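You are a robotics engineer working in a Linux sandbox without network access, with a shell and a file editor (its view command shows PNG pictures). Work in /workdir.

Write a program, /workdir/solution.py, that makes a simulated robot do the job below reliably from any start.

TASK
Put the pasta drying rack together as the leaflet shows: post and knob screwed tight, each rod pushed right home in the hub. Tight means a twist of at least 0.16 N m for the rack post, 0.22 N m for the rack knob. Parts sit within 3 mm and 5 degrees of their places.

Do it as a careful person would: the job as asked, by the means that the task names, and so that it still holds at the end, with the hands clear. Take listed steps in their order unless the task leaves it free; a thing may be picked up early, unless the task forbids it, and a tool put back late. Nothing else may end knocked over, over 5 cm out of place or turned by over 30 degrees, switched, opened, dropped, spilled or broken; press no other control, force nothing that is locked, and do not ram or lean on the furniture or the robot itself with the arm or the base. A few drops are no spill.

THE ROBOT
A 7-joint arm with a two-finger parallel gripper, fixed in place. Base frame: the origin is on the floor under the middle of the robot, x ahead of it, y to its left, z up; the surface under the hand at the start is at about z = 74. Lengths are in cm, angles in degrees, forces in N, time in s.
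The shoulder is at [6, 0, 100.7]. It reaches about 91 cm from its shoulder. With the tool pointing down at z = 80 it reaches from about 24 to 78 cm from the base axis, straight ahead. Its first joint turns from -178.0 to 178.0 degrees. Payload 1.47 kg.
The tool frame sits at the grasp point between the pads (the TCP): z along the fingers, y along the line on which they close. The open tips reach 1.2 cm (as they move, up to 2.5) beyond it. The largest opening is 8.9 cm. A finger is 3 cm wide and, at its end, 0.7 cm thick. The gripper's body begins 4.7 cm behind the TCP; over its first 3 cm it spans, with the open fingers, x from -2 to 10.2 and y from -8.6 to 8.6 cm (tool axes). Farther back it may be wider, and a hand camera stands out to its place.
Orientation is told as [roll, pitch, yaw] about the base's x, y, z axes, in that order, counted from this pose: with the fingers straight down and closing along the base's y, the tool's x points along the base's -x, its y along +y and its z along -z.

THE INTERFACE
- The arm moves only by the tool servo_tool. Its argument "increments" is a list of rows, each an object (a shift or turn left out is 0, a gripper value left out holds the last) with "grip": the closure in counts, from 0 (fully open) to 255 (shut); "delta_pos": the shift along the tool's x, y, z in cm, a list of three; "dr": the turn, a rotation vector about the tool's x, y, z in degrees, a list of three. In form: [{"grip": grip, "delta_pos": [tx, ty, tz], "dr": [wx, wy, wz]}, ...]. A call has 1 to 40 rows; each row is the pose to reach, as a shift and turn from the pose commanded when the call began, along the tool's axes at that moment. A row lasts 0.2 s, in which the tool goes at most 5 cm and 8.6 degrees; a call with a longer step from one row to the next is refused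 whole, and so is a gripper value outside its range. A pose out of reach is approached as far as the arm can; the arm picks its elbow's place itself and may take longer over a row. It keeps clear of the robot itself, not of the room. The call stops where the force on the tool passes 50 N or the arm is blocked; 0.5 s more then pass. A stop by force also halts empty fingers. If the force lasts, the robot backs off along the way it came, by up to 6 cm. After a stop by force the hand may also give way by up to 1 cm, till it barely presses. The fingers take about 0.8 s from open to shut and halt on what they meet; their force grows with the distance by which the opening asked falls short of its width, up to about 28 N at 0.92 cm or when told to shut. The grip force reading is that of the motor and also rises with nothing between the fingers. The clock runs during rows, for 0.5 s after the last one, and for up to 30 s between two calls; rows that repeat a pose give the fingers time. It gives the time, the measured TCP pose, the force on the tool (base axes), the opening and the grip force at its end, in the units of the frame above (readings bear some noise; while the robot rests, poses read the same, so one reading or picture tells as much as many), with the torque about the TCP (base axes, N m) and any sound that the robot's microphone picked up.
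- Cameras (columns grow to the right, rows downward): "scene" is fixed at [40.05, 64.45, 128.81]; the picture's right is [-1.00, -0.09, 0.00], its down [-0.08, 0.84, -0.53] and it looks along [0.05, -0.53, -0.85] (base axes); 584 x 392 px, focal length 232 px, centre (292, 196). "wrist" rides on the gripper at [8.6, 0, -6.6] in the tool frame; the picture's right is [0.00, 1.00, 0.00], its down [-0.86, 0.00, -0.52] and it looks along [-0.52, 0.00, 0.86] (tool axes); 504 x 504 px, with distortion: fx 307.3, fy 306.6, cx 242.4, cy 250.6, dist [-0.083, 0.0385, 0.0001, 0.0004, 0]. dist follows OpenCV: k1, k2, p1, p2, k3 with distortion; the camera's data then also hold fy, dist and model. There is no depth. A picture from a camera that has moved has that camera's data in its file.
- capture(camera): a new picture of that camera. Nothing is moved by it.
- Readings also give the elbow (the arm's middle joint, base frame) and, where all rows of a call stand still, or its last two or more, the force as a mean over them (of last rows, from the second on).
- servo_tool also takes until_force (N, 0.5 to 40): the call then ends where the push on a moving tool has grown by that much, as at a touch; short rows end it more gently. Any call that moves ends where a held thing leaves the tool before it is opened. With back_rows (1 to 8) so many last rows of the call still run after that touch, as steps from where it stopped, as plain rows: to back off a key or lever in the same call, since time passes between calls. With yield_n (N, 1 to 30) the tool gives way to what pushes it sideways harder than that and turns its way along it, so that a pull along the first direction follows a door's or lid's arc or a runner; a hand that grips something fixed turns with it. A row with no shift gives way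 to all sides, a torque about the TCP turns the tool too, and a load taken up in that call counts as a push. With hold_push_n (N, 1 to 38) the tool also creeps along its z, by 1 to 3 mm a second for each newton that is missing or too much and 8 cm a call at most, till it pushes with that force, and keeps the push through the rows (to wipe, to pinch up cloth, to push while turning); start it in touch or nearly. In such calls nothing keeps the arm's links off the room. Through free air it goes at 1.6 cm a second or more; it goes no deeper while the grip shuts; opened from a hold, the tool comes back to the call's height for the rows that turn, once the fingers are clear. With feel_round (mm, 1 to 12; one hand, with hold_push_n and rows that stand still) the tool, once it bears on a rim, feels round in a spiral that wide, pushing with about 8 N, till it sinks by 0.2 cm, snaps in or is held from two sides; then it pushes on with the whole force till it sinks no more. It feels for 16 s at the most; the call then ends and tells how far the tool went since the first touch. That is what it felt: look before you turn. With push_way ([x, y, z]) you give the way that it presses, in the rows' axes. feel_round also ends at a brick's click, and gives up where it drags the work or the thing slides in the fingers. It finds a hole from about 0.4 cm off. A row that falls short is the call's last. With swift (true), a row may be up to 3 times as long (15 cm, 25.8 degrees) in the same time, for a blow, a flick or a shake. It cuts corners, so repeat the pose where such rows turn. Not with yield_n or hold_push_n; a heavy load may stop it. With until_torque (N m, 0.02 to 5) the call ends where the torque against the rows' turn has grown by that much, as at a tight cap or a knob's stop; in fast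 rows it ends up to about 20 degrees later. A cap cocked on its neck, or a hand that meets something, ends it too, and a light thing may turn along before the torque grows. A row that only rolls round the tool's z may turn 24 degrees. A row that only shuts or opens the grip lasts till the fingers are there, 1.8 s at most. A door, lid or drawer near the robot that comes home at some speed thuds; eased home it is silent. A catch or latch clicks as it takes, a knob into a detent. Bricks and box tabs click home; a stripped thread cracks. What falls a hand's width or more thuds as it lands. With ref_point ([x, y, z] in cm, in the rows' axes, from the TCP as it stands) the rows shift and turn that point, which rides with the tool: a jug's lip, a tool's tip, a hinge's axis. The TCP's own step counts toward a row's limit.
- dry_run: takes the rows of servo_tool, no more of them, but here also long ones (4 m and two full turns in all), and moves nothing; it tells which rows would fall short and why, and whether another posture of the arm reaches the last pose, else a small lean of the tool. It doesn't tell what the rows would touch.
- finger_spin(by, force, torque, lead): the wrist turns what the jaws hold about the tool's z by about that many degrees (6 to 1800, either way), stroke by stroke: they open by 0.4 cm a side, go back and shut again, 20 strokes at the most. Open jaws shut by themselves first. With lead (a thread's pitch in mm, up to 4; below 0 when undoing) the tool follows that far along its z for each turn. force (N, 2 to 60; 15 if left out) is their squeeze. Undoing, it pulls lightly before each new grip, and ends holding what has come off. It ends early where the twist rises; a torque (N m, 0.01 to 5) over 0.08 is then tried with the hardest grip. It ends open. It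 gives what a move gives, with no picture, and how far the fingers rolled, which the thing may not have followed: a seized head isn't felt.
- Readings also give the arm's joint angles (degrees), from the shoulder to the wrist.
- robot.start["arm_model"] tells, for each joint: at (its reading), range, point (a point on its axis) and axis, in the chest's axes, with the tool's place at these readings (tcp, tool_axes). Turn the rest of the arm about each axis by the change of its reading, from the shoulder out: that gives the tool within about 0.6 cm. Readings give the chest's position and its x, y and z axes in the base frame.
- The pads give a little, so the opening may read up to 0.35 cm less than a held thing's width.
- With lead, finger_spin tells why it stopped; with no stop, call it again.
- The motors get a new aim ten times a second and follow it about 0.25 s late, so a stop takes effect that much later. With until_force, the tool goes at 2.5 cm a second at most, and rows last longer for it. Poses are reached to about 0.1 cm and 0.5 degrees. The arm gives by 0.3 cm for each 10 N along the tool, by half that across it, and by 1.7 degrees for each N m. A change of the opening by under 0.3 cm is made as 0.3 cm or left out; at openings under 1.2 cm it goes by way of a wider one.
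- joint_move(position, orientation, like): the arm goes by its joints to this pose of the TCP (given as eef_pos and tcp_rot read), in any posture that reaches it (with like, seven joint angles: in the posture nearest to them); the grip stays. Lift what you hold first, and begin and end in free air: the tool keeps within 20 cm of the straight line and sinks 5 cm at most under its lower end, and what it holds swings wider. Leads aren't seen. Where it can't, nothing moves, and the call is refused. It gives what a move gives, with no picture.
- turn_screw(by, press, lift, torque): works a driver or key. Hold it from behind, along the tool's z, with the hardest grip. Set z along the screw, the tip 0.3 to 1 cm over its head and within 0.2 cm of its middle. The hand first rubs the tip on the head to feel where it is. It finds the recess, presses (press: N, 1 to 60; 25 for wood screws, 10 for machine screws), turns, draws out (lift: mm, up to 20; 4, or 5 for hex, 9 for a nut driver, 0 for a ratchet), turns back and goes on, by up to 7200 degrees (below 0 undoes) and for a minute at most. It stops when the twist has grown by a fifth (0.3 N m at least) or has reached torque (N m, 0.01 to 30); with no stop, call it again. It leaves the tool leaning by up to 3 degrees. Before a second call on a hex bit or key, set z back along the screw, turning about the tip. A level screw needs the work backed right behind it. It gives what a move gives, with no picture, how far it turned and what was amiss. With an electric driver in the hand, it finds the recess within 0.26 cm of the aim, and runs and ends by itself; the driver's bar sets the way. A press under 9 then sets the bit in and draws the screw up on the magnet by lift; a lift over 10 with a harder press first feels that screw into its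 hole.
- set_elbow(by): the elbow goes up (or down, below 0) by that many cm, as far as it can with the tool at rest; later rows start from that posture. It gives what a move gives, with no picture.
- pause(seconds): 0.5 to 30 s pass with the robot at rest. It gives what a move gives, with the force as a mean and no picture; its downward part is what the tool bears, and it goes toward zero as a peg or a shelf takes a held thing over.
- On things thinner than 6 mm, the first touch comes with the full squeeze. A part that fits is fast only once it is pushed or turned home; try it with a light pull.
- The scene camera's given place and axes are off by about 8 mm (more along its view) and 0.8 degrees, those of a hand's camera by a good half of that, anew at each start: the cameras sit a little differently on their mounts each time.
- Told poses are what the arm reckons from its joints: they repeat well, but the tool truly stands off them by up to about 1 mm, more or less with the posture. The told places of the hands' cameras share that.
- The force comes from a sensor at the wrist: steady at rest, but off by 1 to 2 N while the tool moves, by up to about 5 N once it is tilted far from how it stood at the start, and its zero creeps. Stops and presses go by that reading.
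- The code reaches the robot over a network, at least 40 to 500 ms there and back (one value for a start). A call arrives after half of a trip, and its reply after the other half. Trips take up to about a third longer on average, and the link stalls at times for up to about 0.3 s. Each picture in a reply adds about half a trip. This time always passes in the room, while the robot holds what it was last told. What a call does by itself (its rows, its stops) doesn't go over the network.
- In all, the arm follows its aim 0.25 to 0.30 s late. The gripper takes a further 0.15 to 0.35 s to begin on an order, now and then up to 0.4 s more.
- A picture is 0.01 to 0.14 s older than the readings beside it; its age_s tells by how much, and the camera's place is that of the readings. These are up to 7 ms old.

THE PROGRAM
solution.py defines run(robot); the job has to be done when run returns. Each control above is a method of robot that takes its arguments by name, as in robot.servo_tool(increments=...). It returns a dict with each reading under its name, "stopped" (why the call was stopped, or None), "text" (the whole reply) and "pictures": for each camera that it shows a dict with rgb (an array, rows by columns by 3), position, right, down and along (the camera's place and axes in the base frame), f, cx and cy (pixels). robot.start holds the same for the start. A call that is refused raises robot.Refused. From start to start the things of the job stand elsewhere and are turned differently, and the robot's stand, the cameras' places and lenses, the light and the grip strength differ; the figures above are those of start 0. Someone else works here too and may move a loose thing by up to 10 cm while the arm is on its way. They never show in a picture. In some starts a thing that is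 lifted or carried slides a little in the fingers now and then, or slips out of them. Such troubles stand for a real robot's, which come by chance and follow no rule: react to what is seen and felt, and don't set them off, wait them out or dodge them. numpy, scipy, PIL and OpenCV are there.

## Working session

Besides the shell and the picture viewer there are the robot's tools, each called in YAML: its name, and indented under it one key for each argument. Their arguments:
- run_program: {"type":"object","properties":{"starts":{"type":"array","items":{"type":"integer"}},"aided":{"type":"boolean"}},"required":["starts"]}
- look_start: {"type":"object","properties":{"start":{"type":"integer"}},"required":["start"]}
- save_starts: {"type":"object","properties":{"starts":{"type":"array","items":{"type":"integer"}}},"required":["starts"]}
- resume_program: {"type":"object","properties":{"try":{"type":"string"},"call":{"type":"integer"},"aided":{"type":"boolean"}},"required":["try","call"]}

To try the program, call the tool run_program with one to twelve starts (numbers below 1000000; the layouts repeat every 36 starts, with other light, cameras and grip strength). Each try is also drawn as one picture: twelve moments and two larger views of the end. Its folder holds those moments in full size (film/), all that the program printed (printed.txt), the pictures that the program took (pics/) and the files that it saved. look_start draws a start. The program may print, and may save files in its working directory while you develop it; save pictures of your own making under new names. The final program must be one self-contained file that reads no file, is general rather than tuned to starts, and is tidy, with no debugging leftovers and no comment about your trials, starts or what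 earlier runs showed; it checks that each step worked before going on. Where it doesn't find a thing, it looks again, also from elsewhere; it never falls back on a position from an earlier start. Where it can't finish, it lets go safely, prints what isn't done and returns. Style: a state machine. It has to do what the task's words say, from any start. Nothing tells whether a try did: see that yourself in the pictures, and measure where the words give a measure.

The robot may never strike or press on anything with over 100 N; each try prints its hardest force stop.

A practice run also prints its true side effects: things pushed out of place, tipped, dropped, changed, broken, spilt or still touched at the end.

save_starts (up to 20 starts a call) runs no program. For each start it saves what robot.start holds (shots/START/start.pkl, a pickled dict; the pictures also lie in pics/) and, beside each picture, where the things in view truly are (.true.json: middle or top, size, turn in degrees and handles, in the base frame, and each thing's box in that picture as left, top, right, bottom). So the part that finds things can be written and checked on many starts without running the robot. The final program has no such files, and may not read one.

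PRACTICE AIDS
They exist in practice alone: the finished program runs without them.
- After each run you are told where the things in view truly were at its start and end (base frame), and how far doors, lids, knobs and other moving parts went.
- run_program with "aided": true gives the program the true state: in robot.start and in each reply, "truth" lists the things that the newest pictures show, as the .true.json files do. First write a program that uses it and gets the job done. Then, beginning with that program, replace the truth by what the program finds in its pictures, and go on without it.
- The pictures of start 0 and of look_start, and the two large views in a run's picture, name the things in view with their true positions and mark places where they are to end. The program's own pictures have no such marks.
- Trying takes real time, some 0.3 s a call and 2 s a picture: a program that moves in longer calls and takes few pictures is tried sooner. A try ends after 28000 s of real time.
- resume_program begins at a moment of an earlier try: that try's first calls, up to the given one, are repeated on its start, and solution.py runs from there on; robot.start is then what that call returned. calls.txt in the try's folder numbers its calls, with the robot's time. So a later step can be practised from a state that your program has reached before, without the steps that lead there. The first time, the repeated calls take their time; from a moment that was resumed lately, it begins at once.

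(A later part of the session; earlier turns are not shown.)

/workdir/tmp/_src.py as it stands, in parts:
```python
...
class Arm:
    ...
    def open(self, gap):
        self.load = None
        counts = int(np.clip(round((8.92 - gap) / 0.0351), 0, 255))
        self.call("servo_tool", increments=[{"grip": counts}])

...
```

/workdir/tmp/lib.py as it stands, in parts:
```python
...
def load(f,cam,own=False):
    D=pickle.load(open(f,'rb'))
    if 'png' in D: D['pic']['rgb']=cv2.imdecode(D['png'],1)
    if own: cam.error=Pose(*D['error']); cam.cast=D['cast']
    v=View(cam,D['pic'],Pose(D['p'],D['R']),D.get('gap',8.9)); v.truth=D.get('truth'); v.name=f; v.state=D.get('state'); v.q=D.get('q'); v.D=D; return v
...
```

run_program:
  starts: [0,2,3,5,9,14,16,18,21,23,30,31]
  aided: true

```text
start 0: the program ran to its end; ended at 659 s after 226 calls; force stops 0; side effects: none; picture: runs/020_start0/film.png
truly, at the start (base frame, cm): marble foot middle [52.8, 21.2, 76.5], turned -163.0 degrees; rack hub middle [50.9, -22.0, 77.1], turned -126.0 degrees; drying rod middle [47.1, 59.3, 76.6], turned 119.0 degrees; drying rod middle [49.1, 55.8, 76.6], turned 119.0 degrees; drying rod middle [51.0, 52.3, 76.6], turned 119.0 degrees; drying rod middle [53.0, 48.8, 76.6], turned 119.0 degrees; drying rod middle [54.9, 45.3, 76.6], turned 119.0 degrees; drying rod middle [56.9, 41.8, 76.6], turned 119.0 degrees; rack post middle [65.5, -5.0, 75.9], turned 55.0 degrees; rack knob middle [40.6, -22.0, 76.7], turned 129.0 degrees; rod board middle [52.0, 50.6, 75.3], turned -61.0 degrees
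truly, at the end (base frame, cm): marble foot middle [52.8, 21.2, 76.5], turned -163.0 degrees; rack hub middle [52.8, 21.2, 97.8], turned -68.0 degrees; drying rod middle [47.1, 59.3, 76.6], turned 119.0 degrees; drying rod middle [49.1, 55.8, 76.6], turned 119.0 degrees; drying rod middle [51.0, 52.3, 76.6], turned 119.0 degrees; drying rod middle [53.0, 48.8, 76.6], turned 119.0 degrees; drying rod middle [54.9, 45.3, 76.6], turned 119.0 degrees; drying rod middle [56.9, 41.8, 76.6], turned 119.0 degrees; rack post middle [52.8, 21.2, 89.4], turned -40.0 degrees; rack knob middle [52.8, 21.2, 101.8], turned 180.0 degrees; rod board middle [52.0, 50.6, 75.3], turned -61.0 degrees
                                                                                                                                                                                                                                                                                                                                                                                                                                                                                                                                                                                                                                                                                                                                                                                                                                                                                                                                                                                                                                                                                                                                                                                                                                                                                                                                                                                                                                                                                                                                                                                                                                                                                                                                                                           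                                                                                                                                                                                                                                                                                                                                                                                                                                                                                                                                                                                                                                                                                                                                                                             
END setbacks 6 stack 3 rods 0 t=659 cpu=44

start 2: the program ran to its end; ended at 96 s after 101 calls; force stops 0; side effects: none; picture: runs/020_start2/film.png
truly, at the start (base frame, cm): marble foot middle [48.2, -2.1, 76.5], turned -94.0 degrees; rack hub middle [41.4, -21.4, 77.1], turned -41.0 degrees; drying rod middle [44.8, 40.7, 76.6], turned 75.0 degrees; drying rod middle [43.7, 36.9, 76.6], turned 75.0 degrees; drying rod middle [42.6, 33.0, 76.6], turned 75.0 degrees; drying rod middle [41.6, 29.2, 76.6], turned 75.0 degrees; drying rod middle [40.5, 25.3, 76.6], turned 75.0 degrees; drying rod middle [39.4, 21.5, 76.6], turned 75.0 degrees; rack post middle [55.0, -25.8, 75.5], turned 95.0 degrees; rack knob middle [25.1, -32.8, 75.8], turned 106.0 degrees; rod board middle [42.1, 31.2, 75.3], turned -105.0 degrees
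truly, at the end (base frame, cm): marble foot middle [48.2, -2.1, 76.5], turned -94.0 degrees; rack hub middle [41.4, -21.4, 77.1], turned -41.0 degrees; drying rod middle [44.8, 40.7, 76.6], turned 75.0 degrees; drying rod middle [43.7, 36.9, 76.6], turned 75.0 degrees; drying rod middle [42.6, 33.0, 76.6], turned 75.0 degrees; drying rod middle [41.6, 29.2, 76.6], turned 75.0 degrees; drying rod middle [40.5, 25.3, 76.6], turned 75.0 degrees; drying rod middle [39.4, 21.5, 76.6], turned 75.0 degrees; rack post middle [55.0, -25.8, 75.5], turned 95.0 degrees; rack knob middle [25.1, -32.8, 75.8], turned 106.0 degrees; hub board middle [38.0, -25.0, 75.9], turned -90.0 degrees
                                                                                                                                                                                                                                                                                                                                                                                                                                                                                                                                                                                                                                                                                                                                                                                                                                                                                                                                                                                                                                                                                                                                                                                                                                                                                                                                                                                                                                                                                                                                                                                                                                                                                                                                                                                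                                                                                                                                                                                                                                                                                                                                                                                                                                                                                                                                                                                                                                                                                                                                                                          
END setbacks 6 stack 0 rods 0 t=96 cpu=2

start 3: the program ran to its end; ended at 504 s after 220 calls; force stops 0; side effects: none; picture: runs/020_start3/film.png
truly, at the start (base frame, cm): marble foot middle [72.9, 8.5, 76.5], turned 2.0 degrees; rack hub middle [56.1, -28.5, 77.1], turned -159.0 degrees; drying rod middle [60.8, 51.2, 76.6], turned 102.0 degrees; drying rod middle [61.6, 47.3, 76.6], turned 102.0 degrees; drying rod middle [62.5, 43.4, 76.6], turned 102.0 degrees; drying rod middle [63.3, 39.5, 76.6], turned 102.0 degrees; drying rod middle [64.1, 35.6, 76.6], turned 102.0 degrees; drying rod middle [65.0, 31.7, 76.6], turned 102.0 degrees; rack post middle [66.4, -12.9, 75.5], turned 110.0 degrees; rack knob middle [49.5, -19.1, 76.7], turned -147.0 degrees; rod board middle [62.9, 41.5, 75.3], turned -78.0 degrees
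truly, at the end (base frame, cm): marble foot middle [69.1, 8.0, 76.5], turned 1.0 degrees; rack hub middle [69.1, 7.9, 97.8], turned -129.0 degrees; drying rod middle [60.8, 51.2, 76.6], turned 102.0 degrees; drying rod middle [61.6, 47.3, 76.6], turned 102.0 degrees; drying rod middle [62.5, 43.4, 76.6], turned 102.0 degrees; drying rod middle [63.3, 39.5, 76.6], turned 102.0 degrees; drying rod middle [64.1, 35.6, 76.6], turned 102.0 degrees; drying rod middle [65.0, 31.7, 76.6], turned 102.0 degrees; rack post middle [69.1, 8.0, 89.4], turned -176.0 degrees; rack knob middle [69.1, 8.0, 102.6], turned 138.0 degrees
                                                                                                                                                                                                                                                                                                                                                                                                                                                                                                                                                                                                                                                                                                                                                                                                                                                                                                                                                                                                                                                                                                                                                                                                                                                                                                                                                                                                                                                                                                                                                                                                                                                                                                                                                                                                                                           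                                                                                                                                                                                                                                                                                                                                                                                                                                                                                                                                                                                                                                                                                                             
END setbacks 6 stack 3 rods 0 t=504 cpu=64

start 5: the program ran to its end; ended at 757 s after 276 calls; force stops 0; side effects: none; picture: runs/020_start5/film.png
truly, at the start (base frame, cm): marble foot middle [63.6, 1.6, 76.5], turned 7.0 degrees; rack hub middle [50.4, -16.3, 77.1], turned 42.0 degrees; drying rod middle [50.8, 50.7, 76.6], turned 85.0 degrees; drying rod middle [50.5, 46.7, 76.6], turned 85.0 degrees; drying rod middle [50.1, 42.8, 76.6], turned 85.0 degrees; drying rod middle [49.8, 38.8, 76.6], turned 85.0 degrees; drying rod middle [49.5, 34.8, 76.6], turned 85.0 degrees; drying rod middle [49.1, 30.8, 76.6], turned 85.0 degrees; rack post middle [64.0, -10.4, 75.5], turned 69.0 degrees; rack knob middle [40.4, -26.7, 76.7], turned 56.0 degrees; hub board middle [51.2, -22.0, 75.9], turned -89.0 degrees
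truly, at the end (base frame, cm): marble foot middle [63.6, 1.6, 76.5], turned 7.0 degrees; rack hub middle [63.6, 1.5, 97.8], turned 55.0 degrees; drying rod middle [59.3, 10.5, 96.6], turned -146.0 degrees; drying rod middle [69.3, 9.6, 96.6], turned 153.0 degrees; drying rod middle [53.7, 2.3, 96.6], turned -92.0 degrees; drying rod middle [73.5, 0.8, 96.6], turned 95.0 degrees; drying rod middle [58.0, -6.7, 96.6], turned -25.0 degrees; drying rod middle [68.0, -7.4, 96.6], turned 36.0 degrees; rack post middle [63.6, 1.6, 89.4], turned -6.0 degrees; rack knob middle [63.6, 1.6, 101.8], turned 89.0 degrees; pasta rack leaflet middle [89.6, 3.2, 87.3], turned -93.0 degrees
                                                                                                                                                                                                                                                                                                                                                                                                                                                                                                                                                                                                                                                                                                                                                                                                                                                                                                                                                                                                                                                                                                                                                                                                                                                                                                                                                                                                                                                                                                                                                                                                                                                                                                                                                                                 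                                                                                                                                                                                                                                                                                                                                                                                                                                                                                                                                                                                                                                                                                                                                                                       
END setbacks 0 stack 3 rods 6 t=756 cpu=31

start 9: the program ran to its end; ended at 92 s after 100 calls; force stops 0; side effects: none; picture: runs/020_start9/film.png
truly, at the start (base frame, cm): marble foot middle [60.7, 12.7, 76.5], turned -44.0 degrees; rack hub middle [59.3, -14.7, 77.1], turned -51.0 degrees; drying rod middle [45.5, 50.7, 76.6], turned 113.0 degrees; drying rod middle [47.1, 47.0, 76.6], turned 113.0 degrees; drying rod middle [48.6, 43.3, 76.6], turned 113.0 degrees; drying rod middle [50.1, 39.6, 76.6], turned 113.0 degrees; drying rod middle [51.7, 35.9, 76.6], turned 113.0 degrees; drying rod middle [53.2, 32.2, 76.6], turned 113.0 degrees; rack post middle [80.4, -26.1, 75.5], turned -30.0 degrees; rack knob middle [47.9, -12.3, 76.7], turned 130.0 degrees; rod board middle [49.3, 41.5, 75.3], turned -67.0 degrees
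truly, at the end (base frame, cm): marble foot middle [60.7, 12.7, 76.5], turned -44.0 degrees; rack hub middle [59.3, -14.7, 77.1], turned -51.0 degrees; drying rod middle [45.5, 50.7, 76.6], turned 113.0 degrees; drying rod middle [47.1, 47.0, 76.6], turned 113.0 degrees; drying rod middle [48.6, 43.3, 76.6], turned 113.0 degrees; drying rod middle [50.1, 39.6, 76.6], turned 113.0 degrees; drying rod middle [51.7, 35.9, 76.6], turned 113.0 degrees; drying rod middle [53.2, 32.2, 76.6], turned 113.0 degrees; rack post middle [80.4, -26.1, 75.5], turned -30.0 degrees; rack knob middle [47.9, -12.3, 76.7], turned 130.0 degrees
                                                                                                                                                                                                                                                                                                                                                                                                                                                                                                                                                                                                                                                                                                                                                                                                                                                                                                                                                                                                                                                                                                                                                                                                                                                                                                                                                                                                                                                                                                                                                                                                                                                                                                                                                                                                                                     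                                                                                                                                                                                                                                                                                                                                                                                                                                                                                                                                                                                                                                                                                                                     
END setbacks 6 stack 0 rods 0 t=92 cpu=2

start 14: the program ran to its end; ended at 916 s after 325 calls; force stops 0; side effects: none; picture: runs/020_start14/film.png
truly, at the start (base frame, cm): marble foot middle [58.0, 8.6, 76.5], turned -31.0 degrees; rack hub middle [55.2, -23.0, 77.1], turned -90.0 degrees; drying rod middle [49.8, 49.6, 76.6], turned 107.0 degrees; drying rod middle [51.0, 45.8, 76.6], turned 107.0 degrees; drying rod middle [52.2, 42.0, 76.6], turned 107.0 degrees; drying rod middle [53.4, 38.1, 76.6], turned 107.0 degrees; drying rod middle [54.6, 34.3, 76.6], turned 107.0 degrees; drying rod middle [55.8, 30.5, 76.6], turned 107.0 degrees; rack post middle [65.8, -21.5, 76.4], turned -40.0 degrees; rack knob middle [41.1, -11.5, 75.8], turned 132.0 degrees; rod board middle [52.8, 40.1, 75.3], turned -73.0 degrees
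truly, at the end (base frame, cm): marble foot middle [58.0, 8.6, 76.5], turned -31.0 degrees; rack hub middle [58.0, 8.7, 97.8], turned -51.0 degrees; drying rod middle [51.7, 16.4, 96.6], turned -132.0 degrees; drying rod middle [61.5, 17.9, 96.6], turned 168.0 degrees; drying rod middle [67.8, 10.2, 96.6], turned 108.0 degrees; drying rod middle [48.2, 7.0, 96.6], turned -78.0 degrees; drying rod middle [64.3, 1.0, 96.6], turned 48.0 degrees; drying rod middle [54.5, -0.6, 96.6], turned -12.0 degrees; rack post middle [58.0, 8.6, 89.4], turned -64.0 degrees; rack knob middle [58.0, 8.6, 101.8], turned 58.0 degrees
                                                                                                                                                                                                                                                                                                                                                                                                                                                                                                                                                                                                                                                                                                                                                                                                                                                                                                                                                                                                                                                                                                                                                                                                                                                                                                                                                                                                                                                                                                                                                                                                                                                                                                                                                                                                                                              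                                                                                                                                                                                                                                                                                                                                                                                                                                                                                                                                                                                                                                                                                                          
END setbacks 0 stack 3 rods 6 t=915 cpu=39

start 16: the program ran to its end; ended at 744 s after 280 calls; force stops 0; side effects: none; picture: runs/020_start16/film.png
truly, at the start (base frame, cm): marble foot middle [58.0, 4.0, 76.5], turned -63.0 degrees; rack hub middle [42.5, -31.6, 76.9], turned 176.0 degrees; drying rod middle [60.5, 50.6, 76.6], turned 66.0 degrees; drying rod middle [58.9, 47.0, 76.6], turned 66.0 degrees; drying rod middle [57.2, 43.3, 76.6], turned 66.0 degrees; drying rod middle [55.6, 39.6, 76.6], turned 66.0 degrees; drying rod middle [54.0, 36.0, 76.6], turned 66.0 degrees; drying rod middle [52.4, 32.3, 76.6], turned 66.0 degrees; rack post middle [56.0, -17.5, 76.4], turned -58.0 degrees; rack knob middle [34.0, -23.4, 76.7], turned 16.0 degrees
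truly, at the end (base frame, cm): marble foot middle [58.0, 4.0, 76.5], turned -63.0 degrees; rack hub middle [58.0, 4.0, 97.8], turned -110.0 degrees; drying rod middle [61.4, 13.3, 96.7], turned 171.0 degrees; drying rod middle [51.6, 11.5, 96.6], turned -131.0 degrees; drying rod middle [67.8, 5.7, 96.6], turned 109.0 degrees; drying rod middle [48.2, 2.3, 96.6], turned 91.0 degrees; drying rod middle [54.7, -5.4, 96.6], turned -11.0 degrees; drying rod middle [64.4, -3.6, 96.6], turned 49.0 degrees; rack post middle [58.0, 4.0, 89.4], turned -100.0 degrees; rack knob middle [58.0, 4.0, 101.8], turned 49.0 degrees; pasta rack leaflet middle [81.6, 0.6, 87.3], turned -89.0 degrees
                                                                                                                                                                                                                                                                                                                                                                                                                                                                                                                                                                                                                                                                                                                                                                                                                                                                                                                                                                                                                                                                                                                                                                                                                                                                                                                                                                                                                                                                                                                                                                                                                                                                                                                                                                          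                                                                                                                                                                                                                                                                                                                                                                                                                                                                                                                                                                                                                                                                                                                                                                              
END setbacks 0 stack 3 rods 6 t=744 cpu=33

start 18: the program ran to its end; ended at 206 s after 75 calls; force stops 0; side effects: none; picture: runs/020_start18/film.png
truly, at the start (base frame, cm): marble foot middle [39.7, 7.3, 76.5], turned 78.0 degrees; rack hub middle [28.8, -14.9, 77.1], turned -115.0 degrees; drying rod middle [43.7, 50.0, 76.6], turned 68.0 degrees; drying rod middle [42.2, 46.3, 76.6], turned 68.0 degrees; drying rod middle [40.8, 42.5, 76.6], turned 68.0 degrees; drying rod middle [39.3, 38.8, 76.6], turned 68.0 degrees; drying rod middle [37.8, 35.1, 76.6], turned 68.0 degrees; drying rod middle [36.4, 31.4, 76.6], turned 68.0 degrees; rack post middle [47.3, -4.3, 75.5], turned -89.0 degrees; rack knob middle [23.7, -30.5, 75.8], turned 112.0 degrees; hub board middle [36.2, -20.2, 75.9], turned -100.0 degrees; pasta rack leaflet middle [67.2, 17.6, 87.3], turned -88.0 degrees
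truly, at the end (base frame, cm): marble foot middle [39.7, 7.3, 76.5], turned 78.0 degrees; rack hub middle [28.8, -14.9, 77.1], turned -115.0 degrees; drying rod middle [43.7, 50.0, 76.6], turned 68.0 degrees; drying rod middle [42.2, 46.3, 76.6], turned 68.0 degrees; drying rod middle [40.8, 42.5, 76.6], turned 68.0 degrees; drying rod middle [39.3, 38.8, 76.6], turned 68.0 degrees; drying rod middle [37.8, 35.1, 76.6], turned 68.0 degrees; drying rod middle [36.4, 31.4, 76.6], turned 68.0 degrees; rack post middle [39.7, 7.3, 89.6], turned 81.0 degrees; rack knob middle [23.7, -30.5, 75.8], turned 112.0 degrees; pasta rack leaflet middle [67.2, 17.6, 87.3], turned -88.0 degrees; hub board middle [36.2, -20.2, 75.9], turned -100.0 degrees; rod board middle [40.0, 40.8, 75.3], turned -112.0 degrees
                                                                                                                                                                                                                                                                                                                                                                                                                                                                                                                                                                                                                                                                                                                                                                                                                                                                                                                                                                                                                                                                                                                                                                                                                                                                                                                                                                                                                                                                                                                                                                                                                                                  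                                                                                                                                                                                                                                                                                                                                                                                                                                                                                                                                                                                                                                                                                                                                                                                                                                                                                                      
END setbacks 6 stack 1 rods 0 t=206 cpu=17

start 21: the program ran to its end; ended at 834 s after 293 calls; force stops 0; side effects: none; picture: runs/020_start21/film.png
truly, at the start (base frame, cm): marble foot middle [44.8, 9.4, 76.5], turned 61.0 degrees; rack hub middle [45.4, -9.3, 77.1], turned 64.0 degrees; drying rod middle [41.5, 57.9, 76.6], turned 116.0 degrees; drying rod middle [43.2, 54.3, 76.6], turned 116.0 degrees; drying rod middle [45.0, 50.7, 76.6], turned 116.0 degrees; drying rod middle [46.7, 47.1, 76.6], turned 116.0 degrees; drying rod middle [48.4, 43.4, 76.6], turned 116.0 degrees; drying rod middle [50.1, 39.8, 76.6], turned 116.0 degrees; rack post middle [55.6, -9.0, 76.4], turned -71.0 degrees; rack knob middle [37.6, -22.7, 75.8], turned -91.0 degrees; rod board middle [45.8, 48.9, 75.3], turned -64.0 degrees
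truly, at the end (base frame, cm): marble foot middle [44.8, 9.4, 76.5], turned 61.0 degrees; rack hub middle [44.8, 9.4, 97.8], turned 90.0 degrees; drying rod middle [44.8, 19.3, 96.6], turned -171.0 degrees; drying rod middle [53.4, 14.4, 96.6], turned 129.0 degrees; drying rod middle [36.2, 14.4, 96.6], turned -112.0 degrees; drying rod middle [53.3, 4.4, 96.6], turned 68.0 degrees; drying rod middle [36.1, 4.6, 96.6], turned -53.0 degrees; drying rod middle [44.8, -0.5, 96.6], turned 9.0 degrees; rack post middle [44.8, 9.4, 89.4], turned 66.0 degrees; rack knob middle [44.8, 9.4, 101.8], turned -69.0 degrees
                                                                                                                                                                                                                                                                                                                                                                                                                                                                                                                                                                                                                                                                                                                                                                                                                                                                                                                                                                                                                                                                                                                                                                                                                                                                                                                                                                                                                                                                                                                                                                                                                                                                                                                                                                                                                                                 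                                                                                                                                                                                                                                                                                                                                                                                                                                                                                                                                                                                                                                                                                                       
END setbacks 1 stack 3 rods 6 t=834 cpu=41

start 23: the program ran to its end; ended at 849 s after 327 calls; force stops 0; side effects: none; picture: runs/020_start23/film.png
truly, at the start (base frame, cm): marble foot middle [52.8, -2.1, 76.5], turned 170.0 degrees; rack hub middle [45.7, -31.1, 77.1], turned 153.0 degrees; drying rod middle [38.6, 39.0, 76.6], turned 74.0 degrees; drying rod middle [37.5, 35.2, 76.6], turned 74.0 degrees; drying rod middle [36.5, 31.3, 76.6], turned 74.0 degrees; drying rod middle [35.4, 27.5, 76.6], turned 74.0 degrees; drying rod middle [34.3, 23.6, 76.6], turned 74.0 degrees; drying rod middle [33.2, 19.8, 76.6], turned 74.0 degrees; rack post middle [57.7, -18.4, 75.5], turned 53.0 degrees; rack knob middle [28.6, -37.8, 75.8], turned -122.0 degrees; hub board middle [38.2, -25.2, 75.9], turned -89.0 degrees; pasta rack leaflet middle [74.5, 4.6, 87.3], turned -89.0 degrees
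truly, at the end (base frame, cm): marble foot middle [52.8, -2.1, 76.5], turned 170.0 degrees; rack hub middle [52.8, -2.1, 97.8], turned -159.0 degrees; drying rod middle [45.1, 4.1, 96.6], turned -120.0 degrees; drying rod middle [54.4, 7.7, 96.6], turned 179.0 degrees; drying rod middle [43.6, -5.7, 96.6], turned -60.0 degrees; drying rod middle [62.1, 1.5, 96.6], turned 120.0 degrees; drying rod middle [51.3, -11.9, 96.6], turned 0.0 degrees; drying rod middle [60.6, -8.2, 96.6], turned 61.0 degrees; rack post middle [52.8, -2.1, 89.4], turned 156.0 degrees; rack knob middle [52.8, -2.1, 101.8], turned 41.0 degrees; pasta rack leaflet middle [74.5, 4.6, 87.3], turned -89.0 degrees
                                                                                                                                                                                                                                                                                                                                                                                                                                                                                                                                                                                                                                                                                                                                                                                                                                                                                                                                                                                                                                                                                                                                                                                                                                                                                                                                                                                                                                                                                                                                                                                                                                                                                                                                                                        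                                                                                                                                                                                                                                                                                                                                                                                                                                                                                                                                                                                                                                                                                                                                                                                
END setbacks 0 stack 3 rods 6 t=849 cpu=38

start 30: the program ran to its end; ended at 838 s after 307 calls; force stops 0; side effects: none; picture: runs/020_start30/film.png
truly, at the start (base frame, cm): marble foot middle [56.1, 11.4, 76.5], turned 45.0 degrees; rack hub middle [44.4, -27.2, 77.1], turned -175.0 degrees; drying rod middle [38.7, 53.9, 76.6], turned 101.0 degrees; drying rod middle [39.5, 50.0, 76.6], turned 101.0 degrees; drying rod middle [40.3, 46.1, 76.6], turned 101.0 degrees; drying rod middle [41.1, 42.2, 76.6], turned 101.0 degrees; drying rod middle [41.9, 38.2, 76.6], turned 101.0 degrees; drying rod middle [42.7, 34.3, 76.6], turned 101.0 degrees; rack post middle [56.7, -20.6, 76.4], turned 137.0 degrees; rack knob middle [48.5, -6.8, 75.8], turned 112.0 degrees; hub board middle [44.9, -23.8, 75.9], turned -96.0 degrees; pasta rack leaflet middle [80.0, 9.0, 87.3], turned -90.0 degrees
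truly, at the end (base frame, cm): marble foot middle [56.1, 11.4, 76.5], turned 45.0 degrees; rack hub middle [56.1, 11.4, 97.8], turned -146.0 degrees; drying rod middle [55.4, 21.2, 96.6], turned -167.0 degrees; drying rod middle [47.2, 15.6, 96.6], turned -107.0 degrees; drying rod middle [64.3, 17.0, 96.6], turned 133.0 degrees; drying rod middle [47.9, 5.7, 96.7], turned 104.0 degrees; drying rod middle [65.0, 7.0, 96.6], turned 72.0 degrees; drying rod middle [56.9, 1.5, 96.6], turned 13.0 degrees; rack post middle [56.1, 11.4, 89.4], turned 148.0 degrees; rack knob middle [56.1, 11.4, 101.8], turned 137.0 degrees
                                                                                                                                                                                                                                                                                                                                                                                                                                                                                                                                                                                                                                                                                                                                                                                                                                                                                                                                                                                                                                                                                                                                                                                                                                                                                                                                                                                                                                                                                                                                                                                                                                                                                                                                                                                                                                          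                                                                                                                                                                                                                                                                                                                                                                                                                                                                                                                                                                                                                                                                                                              
END setbacks 0 stack 3 rods 6 t=838 cpu=29

start 31: the program ran to its end; ended at 109 s after 101 calls; force stops 0; side effects: none; picture: runs/020_start31/film.png
truly, at the start (base frame, cm): marble foot middle [51.4, -1.2, 76.5], turned 178.0 degrees; rack hub middle [48.5, -28.4, 77.1], turned -62.0 degrees; drying rod middle [54.4, 36.3, 76.6], turned 67.0 degrees; drying rod middle [52.9, 32.6, 76.6], turned 67.0 degrees; drying rod middle [51.3, 28.9, 76.6], turned 67.0 degrees; drying rod middle [49.8, 25.2, 76.6], turned 67.0 degrees; drying rod middle [48.2, 21.5, 76.6], turned 67.0 degrees; drying rod middle [46.7, 17.9, 76.6], turned 67.0 degrees; rack post middle [63.2, -21.9, 76.3], turned -45.0 degrees; rack knob middle [36.0, -23.2, 76.7], turned -8.0 degrees; rod board middle [50.6, 27.1, 75.3], turned -113.0 degrees; pasta rack leaflet middle [81.9, 13.5, 87.3], turned -91.0 degrees
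truly, at the end (base frame, cm): marble foot middle [51.4, -1.2, 76.5], turned 178.0 degrees; rack hub middle [48.5, -28.4, 77.1], turned -62.0 degrees; drying rod middle [54.4, 36.3, 76.6], turned 67.0 degrees; drying rod middle [52.9, 32.6, 76.6], turned 67.0 degrees; drying rod middle [51.3, 28.9, 76.6], turned 67.0 degrees; drying rod middle [49.8, 25.2, 76.6], turned 67.0 degrees; drying rod middle [48.2, 21.5, 76.6], turned 67.0 degrees; drying rod middle [46.7, 17.9, 76.6], turned 67.0 degrees; rack post middle [63.2, -21.9, 76.3], turned -45.0 degrees; rack knob middle [36.0, -23.2, 76.7], turned -8.0 degrees; hub board middle [47.8, -24.0, 75.9], turned -91.0 degrees
                                                                                                                                                                                                                                                                                                                                                                                                                                                                                                                                                                                                                                                                                                                                                                                                                                                                                                                                                                                                                                                                                                                                                                                                                                                                                                                                                                                                                                                                                                                                                                                                                                                                                                                                                                                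                                                                                                                                                                                                                                                                                                                                                                                                                                                                                                                                                                                                                                                                                                                                                                         
END setbacks 6 stack 0 rods 0 t=109 cpu=2
```

```bash
cd /workdir; python3 tmp/sm.py 020
```

```text
020_start0 ['END setbacks 6 stack 3 rods 0 t=659 cpu=44'] 
  [LOCATE127] no clear way is found for the arm
  [LOCATE145] no clear way is found for the arm
  [LOCATE164] no clear way is found for the arm
  [LOCATE183] no clear way is found for the arm
  [LOCATE202] no clear way is found for the arm
  [LOCATE220] no clear way is found for the arm
  Not done: 6 rods aren't in the hub
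020_start2 ['END setbacks 6 stack 0 rods 0 t=96 cpu=2'] 
  [SURVEY0] the arm doesn't get where it should
  [SURVEY26] the arm doesn't get where it should
  [SURVEY41] the arm doesn't get where it should
  [SURVEY56] the arm doesn't get where it should
  [SURVEY71] the arm doesn't get where it should
  [SURVEY86] the arm doesn't get where it should
  Not done: the post isn't on the rack, the hub isn't on the rack, the knob isn't on the rack, the post isn't tight, the knob isn't tight, 6 rods aren't
020_start3 ['END setbacks 6 stack 3 rods 0 t=504 cpu=64'] 
  [DRAW_F27] DRAW_FOOT_NEAR call 27 t=46 cpu=15
  [TIGHTE143] the top of the knob is out of reach
  [TIGHTE158] the top of the knob is out of reach
  [TIGHTE173] the top of the knob is out of reach
  [TIGHTE188] the top of the knob is out of reach
  [TIGHTE203] the top of the knob is out of reach
  [TIGHTE218] the top of the knob is out of reach
  Not done: the knob isn't tight, 6 rods aren't in the hub
020_start5 ['END setbacks 0 stack 3 rods 6 t=756 cpu=31'] DONE
020_start9 ['END setbacks 6 stack 0 rods 0 t=92 cpu=2'] 
  [SURVEY0] the arm doesn't get where it should
  [SURVEY25] the arm doesn't get where it should
  [SURVEY40] the arm doesn't get where it should
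  [SURVEY55] the arm doesn't get where it should
  [SURVEY70] the arm doesn't get where it should
  [SURVEY85] the arm doesn't get where it should
  Not done: the post isn't on the rack, the hub isn't on the rack, the knob isn't on the rack, the post isn't tight, the knob isn't tight, 6 rods aren't
020_start14 ['END setbacks 0 stack 3 rods 6 t=915 cpu=39'] DONE
  [LOCATE88] plan aside grip [1.64 0.   0.96] lean 115 open 5.0 cost 1.2 1.8 0.4 [ -71  
  [MOUNT128] pushed knob short 0.62 x2
020_start16 ['END setbacks 0 stack 3 rods 6 t=744 cpu=33'] DONE
020_start18 ['END setbacks 6 stack 1 rods 0 t=206 cpu=17'] 
  [TIGHTE49] spin 0.28 {'stopped': 'the arm has no room for the strokes', 'wrist_torque': [0.02, -0.04, 0.0], 'finger_gap': 3.01, 'fingers rolled': 22.0, 'strokes': 4} z 97.0 []
  [TIGHTE49] the post isn't screwed tight
  [SURVEY60] no clear way is found for the arm
  [SURVEY63] no clear way is found for the arm
  [SURVEY66] no clear way is found for the arm
  [SURVEY69] no clear way is found for the arm
  [SURVEY72] no clear way is found for the arm
  Not done: the hub isn't on the rack, the knob isn't on the rack, the post isn't tight, the knob isn't tight, 6 rods aren't in the hub
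020_start21 ['END setbacks 1 stack 3 rods 6 t=834 cpu=41'] DONE
  [LOCATE24] no loose post is found
  [MOUNT52] load moved [-0.11 -0.    0.73] 2.3 deg
020_start23 ['END setbacks 0 stack 3 rods 6 t=849 cpu=38'] DONE
  [LOCATE85] plan aside grip [1.64 0.   0.96] lean 115 open 5.0 cost 1.2 1.5 0.1 [ -3  5
  [MOUNT125] pushed knob short 0.59 x3
020_start30 ['END setbacks 0 stack 3 rods 6 t=838 cpu=29'] DONE
  [MOUNT39] pushed post short 0.79 x3
  [LOCATE79] posture [-46.  -0.   0. 134.  29.  42.  88.] -> [-20.8, 0.0, -25.6, 134.5, 28.8, 42.4, 88.3]
  [PICK85] load moved [-0.18 -0.03  0.3 ] 4.0 deg
  [MOUNT239] pushed rod short 2.45
020_start31 ['END setbacks 6 stack 0 rods 0 t=109 cpu=2'] 
  [SURVEY0] the arm doesn't get where it should
  [SURVEY26] the arm doesn't get where it should
  [SURVEY41] the arm doesn't get where it should
  [SURVEY56] the arm doesn't get where it should
  [SURVEY71] the arm doesn't get where it should
  [SURVEY86] the arm doesn't get where it should
  Not done: the post isn't on the rack, the hub isn't on the rack, the knob isn't on the rack, the post isn't tight, the knob isn't tight, 6 rods aren't
```

```bash
cd /workdir; for s in 2 9 31; do echo == $s; sed -n '1,16p' runs/020_start$s/printed.txt | cut -c1-170; done; echo == 0; grep -A6 "LOCATE call 127" runs/020_start0/printed.txt | cut -c1-150; echo == 18; grep -A32 "TIGHTEN call 49" runs/020_start18/printed.txt | cut -c1-200
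```

```text
== 2
SURVEY call 0 t=0 cpu=1
      jm [  44  -11   -9  111   -2   80 -145] [ 41.  23. 108.]
      jm [ 46   3   9  89 -16  66  36] [ 44.  44. 116.]
      jm [ 27 -14   0 108  -9  60  20] [ 52.  21. 116.]
      jm [ -2 -16   0 110   1  59  -2] [ 56.  -2. 116.]
      jm [-32  -9  -1 104  10  61 -23] [ 52. -26. 116.]
      sv [-50 -42   0 128  15  72 -36] -> [-40 -42  -6 129   9  70 -31] [ 32. -23. 116.] gap 0.2 0.5
    #13 [33.84, -19.17, 116.24] F [1.5, 0.9, 0.6] gap 8.88 ["out of reach, approached as far as the arm can: row 2 (row 2: the arm would meet the robot's body; short by 0
      sv [ 32 -58   0 136 -10  78  23] -> [-55 -44   7 129  20  74 -37] [ 34. -19. 116.] gap 30.3 22.9
    #14 [34.02, -18.84, 116.24] F [1.2, 0.6, 0.5] gap 8.88 ["out of reach, approached as far as the arm can: row 1 (row 1: the arm would meet the robot's body; short by 1
      sv [ 32 -58   0 136 -10  78  23] -> [-55 -44   8 129  20  74 -37] [ 34. -19. 116.] gap 30.0 22.4
    #15 [34.13, -18.44, 116.24] F [1.2, 0.2, 0.3] gap 8.88 ["out of reach, approached as far as the arm can: row 1 (row 1: the arm would meet the robot's body; short by 1
      sv [ 32 -58   0 136 -10  78  23] -> [-55 -45   8 129  20  74 -36] [ 34. -18. 116.] gap 29.6 22.4
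    #16 [34.27, -18.03, 116.22] F [1.2, 0.4, 0.7] gap 8.88 ["out of reach, approached as far as the arm can: row 1 (row 1: the arm would meet the robot's body; short by 1
      sv [ 32 -58   0 136 -10  78  23] -> [-54 -45   8 129  21  75 -36] [ 34. -18. 116.] gap 29.3 21.8
    #17 [34.27, -17.95, 116.2] F [1.2, 0.4, 0.3] gap 8.88 ["out of reach, approached as far as the arm can: row 1 (row 1: the arm would meet the robot's body; short by 1.
== 9
SURVEY call 0 t=0 cpu=1
      jm [ 52   3   2  89 -15  66  36] [ 44.  44. 116.]
      jm [ 27 -14   0 108  -8  61  20] [ 52.  21. 116.]
      jm [ -2 -16   0 111   1  59  -2] [ 56.  -2. 116.]
      jm [-32  -9  -1 104  10  62 -23] [ 52. -26. 116.]
      sv [-50 -42   0 128  15  72 -36] -> [-44 -42  -4 129  11  71 -33] [ 32. -23. 116.] gap 0.1 0.3
    #12 [33.57, -19.71, 116.25] F [0.0, 0.0, -0.1] gap 8.88 ["out of reach, approached as far as the arm can: row 2 (row 2: the arm would meet the robot's body; short by 
      sv [ 32 -58   0 136 -10  78  23] -> [-55 -44   6 129  20  74 -37] [ 34. -20. 116.] gap 30.8 23.3
    #13 [33.66, -19.26, 116.28] F [-0.1, 0.0, -0.1] gap 8.88 ["out of reach, approached as far as the arm can: row 1 (row 1: the arm would meet the robot's body; short by
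      sv [ 32 -58   0 136 -10  78  23] -> [-54 -44   7 129  20  74 -37] [ 34. -19. 116.] gap 30.4 22.7
    #14 [33.82, -18.95, 116.23] F [0.1, -0.1, -0.3] gap 8.88 ["out of reach, approached as far as the arm can: row 1 (row 1: the arm would meet the robot's body; short by
      sv [ 32 -58   0 136 -10  78  23] -> [-54 -44   7 129  20  74 -37] [ 34. -19. 116.] gap 30.1 22.7
    #15 [34.01, -18.57, 116.23] F [0.2, 0.1, -0.3] gap 8.88 ["out of reach, approached as far as the arm can: row 1 (row 1: the arm would meet the robot's body; short by 
      sv [ 32 -58   0 136 -10  78  23] -> [-54 -45   7 129  20  74 -36] [ 34. -19. 116.] gap 29.8 22.2
    #16 [33.99, -18.44, 116.23] F [0.0, 0.0, -0.4] gap 8.88 ["out of reach, approached as far as the arm can: row 1 (row 1: the arm would meet the robot's body; short by 
      sv [ 32 -58   0 136 -10  78  23] -> [-54 -45   8 129  20  74 -36] [ 34. -18. 116.] gap 29.6 22.2
== 31
SURVEY call 0 t=0 cpu=1
      jm [ 50   6   5  78 -15  75  35] [ 44.  44. 121.]
      jm [ 49   3   5  89 -15  66  37] [ 44.  44. 116.]
      jm [ 27 -14   1 109  -8  60  19] [ 52.  21. 116.]
      jm [ -2 -16   0 110   0  59  -2] [ 56.  -2. 116.]
      jm [-32  -9   0 104  10  61 -23] [ 52. -26. 116.]
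      sv [-50 -42   0 128  15  72 -36] -> [-44 -42  -4 129  11  71 -33] [ 32. -23. 116.] gap 0.1 0.5
    #13 [33.94, -19.04, 116.34] F [0.1, 0.0, -0.3] gap 8.89 ["out of reach, approached as far as the arm can: row 2 (row 2: the arm would meet the robot's body; short by 
      sv [ 32 -58   0 136 -10  78  23] -> [-58 -44   9 128  21  75 -38] [ 34. -19. 116.] gap 30.2 22.8
    #14 [34.01, -18.73, 116.31] F [0.3, 0.1, 0.2] gap 8.89 ["out of reach, approached as far as the arm can: row 1 (row 1: the arm would meet the robot's body; short by 1
      sv [ 32 -58   0 136 -10  78  23] -> [-57 -44   9 129  22  75 -38] [ 34. -19. 116.] gap 29.9 22.2
    #15 [34.11, -18.29, 116.27] F [0.2, -0.1, 0.3] gap 8.89 ["out of reach, approached as far as the arm can: row 1 (row 1: the arm would meet the robot's body; short by 
      sv [ 32 -58   0 136 -10  78  23] -> [-57 -45   9 129  22  76 -38] [ 34. -18. 116.] gap 29.5 22.2
    #16 [34.29, -17.91, 116.22] F [0.3, 0.0, -0.2] gap 8.89 ["out of reach, approached as far as the arm can: row 1 (row 1: the arm would meet the robot's body; short by 
      sv [ 32 -58   0 136 -10  78  23] -> [-57 -45  10 129  22  76 -38] [ 34. -18. 116.] gap 29.1 21.7
    #17 [34.31, -17.84, 116.2] F [0.2, -0.1, 0.1] gap 8.89 ["out of reach, approached as far as the arm can: row 1 (row 1: the arm would meet the robot's body; short by 1
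== 0
LOCATE call 127 t=503 cpu=21
      jm [ 69  61  -1  58 -54  90 124] [47. 50. 85.]
LOCATE: no clear way is found for the arm
RECOVER call 130 t=509 cpu=21
SURVEY call 132 t=511 cpu=21
      jm [ 57  10   4  80 -17  69  40] [ 41.  50. 116.]
      jm [ 35 -13   1 108 -10  61  25] [ 49.  27. 116.]
== 18
TIGHTEN call 49 t=88 cpu=16
      jm [ 12 -10   0 107   0  83  -3] [ 48.   9. 109.]
      jm [ 12 -26   0 129   0  77  -3] [ 40.   7. 104.]
    fit foot v19 s1.00 [39.74  7.29 76.5 ] tilt 0.0 az 136.8 err [ 0.04 -0.01 -0.  ] tilt 0
    fit post v19 s0.52 [39.41  7.19 89.37] tilt 0.0 az -139.1 err [-0.29 -0.11 -0.53] tilt 0
    track post v19 s0.91 [39.75  7.28 89.86] tilt 0.0 az -83.3 err [ 0.05 -0.02 -0.04] tilt 0
    spin 0.28 {'stopped': None, 'wrist_torque': [0.03, -0.03, -0.01], 'finger_gap': 4.48, 'fingers rolled': 1080.0, 'strokes': 7} z 96.98 []
    spin 0.28 {'stopped': 'the arm has no room for the strokes', 'wrist_torque': [0.02, -0.04, 0.0], 'finger_gap': 3.01, 'fingers rolled': 22.0, 'strokes': 4} z 97.0 []
    #57 [39.8, 7.25, 97.0] F [0.3, 0.0, -3.1] gap 3.01 ["out of reach, approached as far as the arm can: row 1 (row 1: the arm would meet the robot's body; short by 1.6 cm and 0.0 degrees)"] 
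    track post v20 s0.88 [39.76  7.3  89.47] tilt 0.0 az 43.8 err [ 0.06  0.   -0.13] tilt 0
TIGHTEN: the post isn't screwed tight
RECOVER call 58 t=190 cpu=17
    #60 [39.78, 7.25, 97.11] F [-0.2, 0.0, -0.4] gap 4.4 ["out of reach, approached as far as the arm can: row 1 (row 1: the arm would meet the robot's body; short by 1.8 cm and 0.0 degrees)"] 
SURVEY call 60 t=193 cpu=17
SURVEY: no clear way is found for the arm
RECOVER call 61 t=194 cpu=17
    #63 [39.78, 7.25, 97.11] F [-0.2, -0.1, -0.2] gap 8.83 ["out of reach, approached as far as the arm can: row 1 (row 1: the arm would meet the robot's body; short by 1.8 cm and 0.0 degrees)"] 
SURVEY call 63 t=196 cpu=17
SURVEY: no clear way is found for the arm
RECOVER call 64 t=196 cpu=17
    #66 [39.78, 7.25, 97.11] F [-0.3, -0.1, -0.5] gap 8.83 ["out of reach, approached as far as the arm can: row 1 (row 1: the arm would meet the robot's body; short by 1.8 cm and 0.0 degrees)"] 
SURVEY call 66 t=198 cpu=17
SURVEY: no clear way is found for the arm
RECOVER call 67 t=199 cpu=17
    #69 [39.78, 7.25, 97.11] F [-0.5, 0.2, -0.2] gap 8.83 ["out of reach, approached as far as the arm can: row 1 (row 1: the arm would meet the robot's body; short by 1.8 cm and 0.0 degrees)"] 
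SURVEY call 69 t=201 cpu=17
SURVEY: no clear way is found for the arm
RECOVER call 70 t=202 cpu=17
    #72 [39.78, 7.25, 97.11] F [-0.1, 0.1, -0.2] gap 8.83 ["out of reach, approached as far as the arm can: row 1 (row 1: the arm would meet the robot's body; short by 1.8 cm and 0.0 degrees)"] 
SURVEY call 72 t=203 cpu=17
SURVEY: no clear way is found for the arm
GIVE_UP call 73 t=204 cpu=17
Not done: the hub isn't on the rack, the knob isn't on the rack, the post isn't tight, the knob isn't tight, 6 rods aren't in the hub
```

```bash
cd /workdir; python3 - <<'EOF'
import pickle,numpy as np,cv2,glob
for s in range(36):
    st=pickle.load(open(f'shots/{s}/start.pkl','rb')); print(s,np.round(st['pictures']['scene']['position']),np.round(st['joint angles']).astype(int),np.round(st['elbow']),end=' | ' if s%2==0 else '\n')
ims=[cv2.imread(f'runs/020_start{s}/film.png')[600:,:640] for s in (18,2,9,31)]
cv2.imwrite('tmp/a.png',np.vstack([np.hstack(ims[:2]),np.hstack(ims[2:])]))
EOF
grep -h "robot's body" runs/020_*/printed.txt | wc -l; grep -l "robot's body" runs/0*/printed.txt
```

```text
0 [ 40.  64. 129.] [  54   -9    0  113    0   76 -126] [  6.   0. 130.] | 1 [  6. -50. 129.] [-97 -50  65 123  44  86 132] [ 13.  20. 121.]
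2 [  5. -49. 129.] [  44  -11  -10  118   -2   72 -145] [  6.  -1. 131.] | 3 [ 40. -49. 145.] [  54  -14  -20  116   -5   78 -144] [  6.  -3. 130.]
4 [  5. -64. 129.] [-52 -12  30 116   6  74 156] [  7.   3. 130.] | 5 [ 40. -49. 129.] [-82 -51  45 122  34  98 136] [  7.  21. 122.]
6 [ 40. -64. 129.] [  76  -26   -1  131    0   75 -104] [  4.  -8. 129.] | 7 [ 22. -64. 145.] [  44    2    3  106    0   72 -133] [ 10.   4. 130.]
8 [ 40.  50. 145.] [  65  -34  -28  121  -15   89 -138] [  3. -12. 128.] | 9 [  6. -49. 129.] [  48    2    0   99    0   79 -132] [ 10.   5. 130.]
10 [ 23.  65. 145.] [-94 -48  61 117  40  91 138] [ 12.  20. 122.] | 11 [  5. -49. 129.] [  88  -29  -57  122  -24   76 -139] [ 10. -12. 128.]
12 [ 23. -50. 129.] [  70  -37  -36  126  -21   86 -139] [  4. -14. 127.] | 13 [  5. -49. 129.] [  33    1    3  105    0   74 -144] [ 11.   3. 130.]
14 [ 22. -49. 129.] [  42  -12   -3  110   -1   82 -140] [  5.  -1. 130.] | 15 [ 40.  50. 145.] [  63   -3    1  100    0   84 -116] [  8.   3. 130.]
16 [ 22. -49. 129.] [  62  -33  -29  128  -16   82 -141] [  2. -12. 128.] | 17 [  5. -64. 145.] [  51  -25    0  128    0   77 -128] [  1.  -6. 129.]
18 [  6.  50. 145.] [  74  -49  -48  118  -34   98 -147] [  4. -20. 123.] | 19 [ 23. -65. 129.] [  28    0    2  110    0   70 -150] [ 10.   3. 130.]
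20 [ 40. -64. 145.] [  57  -14    2  126    0   68 -122] [  5.  -1. 130.] | 21 [ 23. -49. 129.] [  74    7    1  104    0   70 -105] [  8.   8. 129.]
22 [ 22. -64. 145.] [  58  -32  -26  139  -14   70 -140] [  2. -11. 128.] | 23 [ 23.  64. 129.] [-100  -44   61  118   37   88  131] [ 14.  17. 124.]
24 [ 40.  65. 145.] [  77   -6    2  113    0   73 -101] [  6.   2. 130.] | 25 [  5. -49. 129.] [  33   -6   -1  106    0   80 -148] [  8.   1. 130.]
26 [ 40.  50. 145.] [  77  -17   -1  122    0   75 -103] [  5.  -4. 130.] | 27 [ 23. -64. 129.] [-39 -16  13 117   4  78 152] [  5.   3. 130.]
28 [ 23. -49. 145.] [  67   -6    2  114    0   73 -111] [  7.   2. 130.] | 29 [ 22. -64. 145.] [-98 -50  64 121  43  88 132] [ 13.  20. 121.]
30 [ 40.  64. 129.] [-99 -48  64 122  42  85 131] [ 14.  19. 122.] | 31 [  6. -49. 129.] [  24    2    9  110    0   68 -147] [ 11.   3. 130.]
32 [ 41. -64. 129.] [-89 -52  46 121  34  99 129] [ 10.  21. 122.] | 33 [  5.  50. 145.] [  40   -7    0  107    0   80 -140] [  7.   1. 130.]
34 [ 22. -64. 129.] [  36    1    2  102    0   77 -142] [ 11.   4. 130.] | 35 [ 40. -49. 129.] [  65  -12    1  113    0   78 -114] [  5.  -1. 131.]
241
runs/006_start20/printed.txt
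runs/020_start18/printed.txt
runs/020_start2/printed.txt
runs/020_start31/printed.txt
runs/020_start9/printed.txt
```

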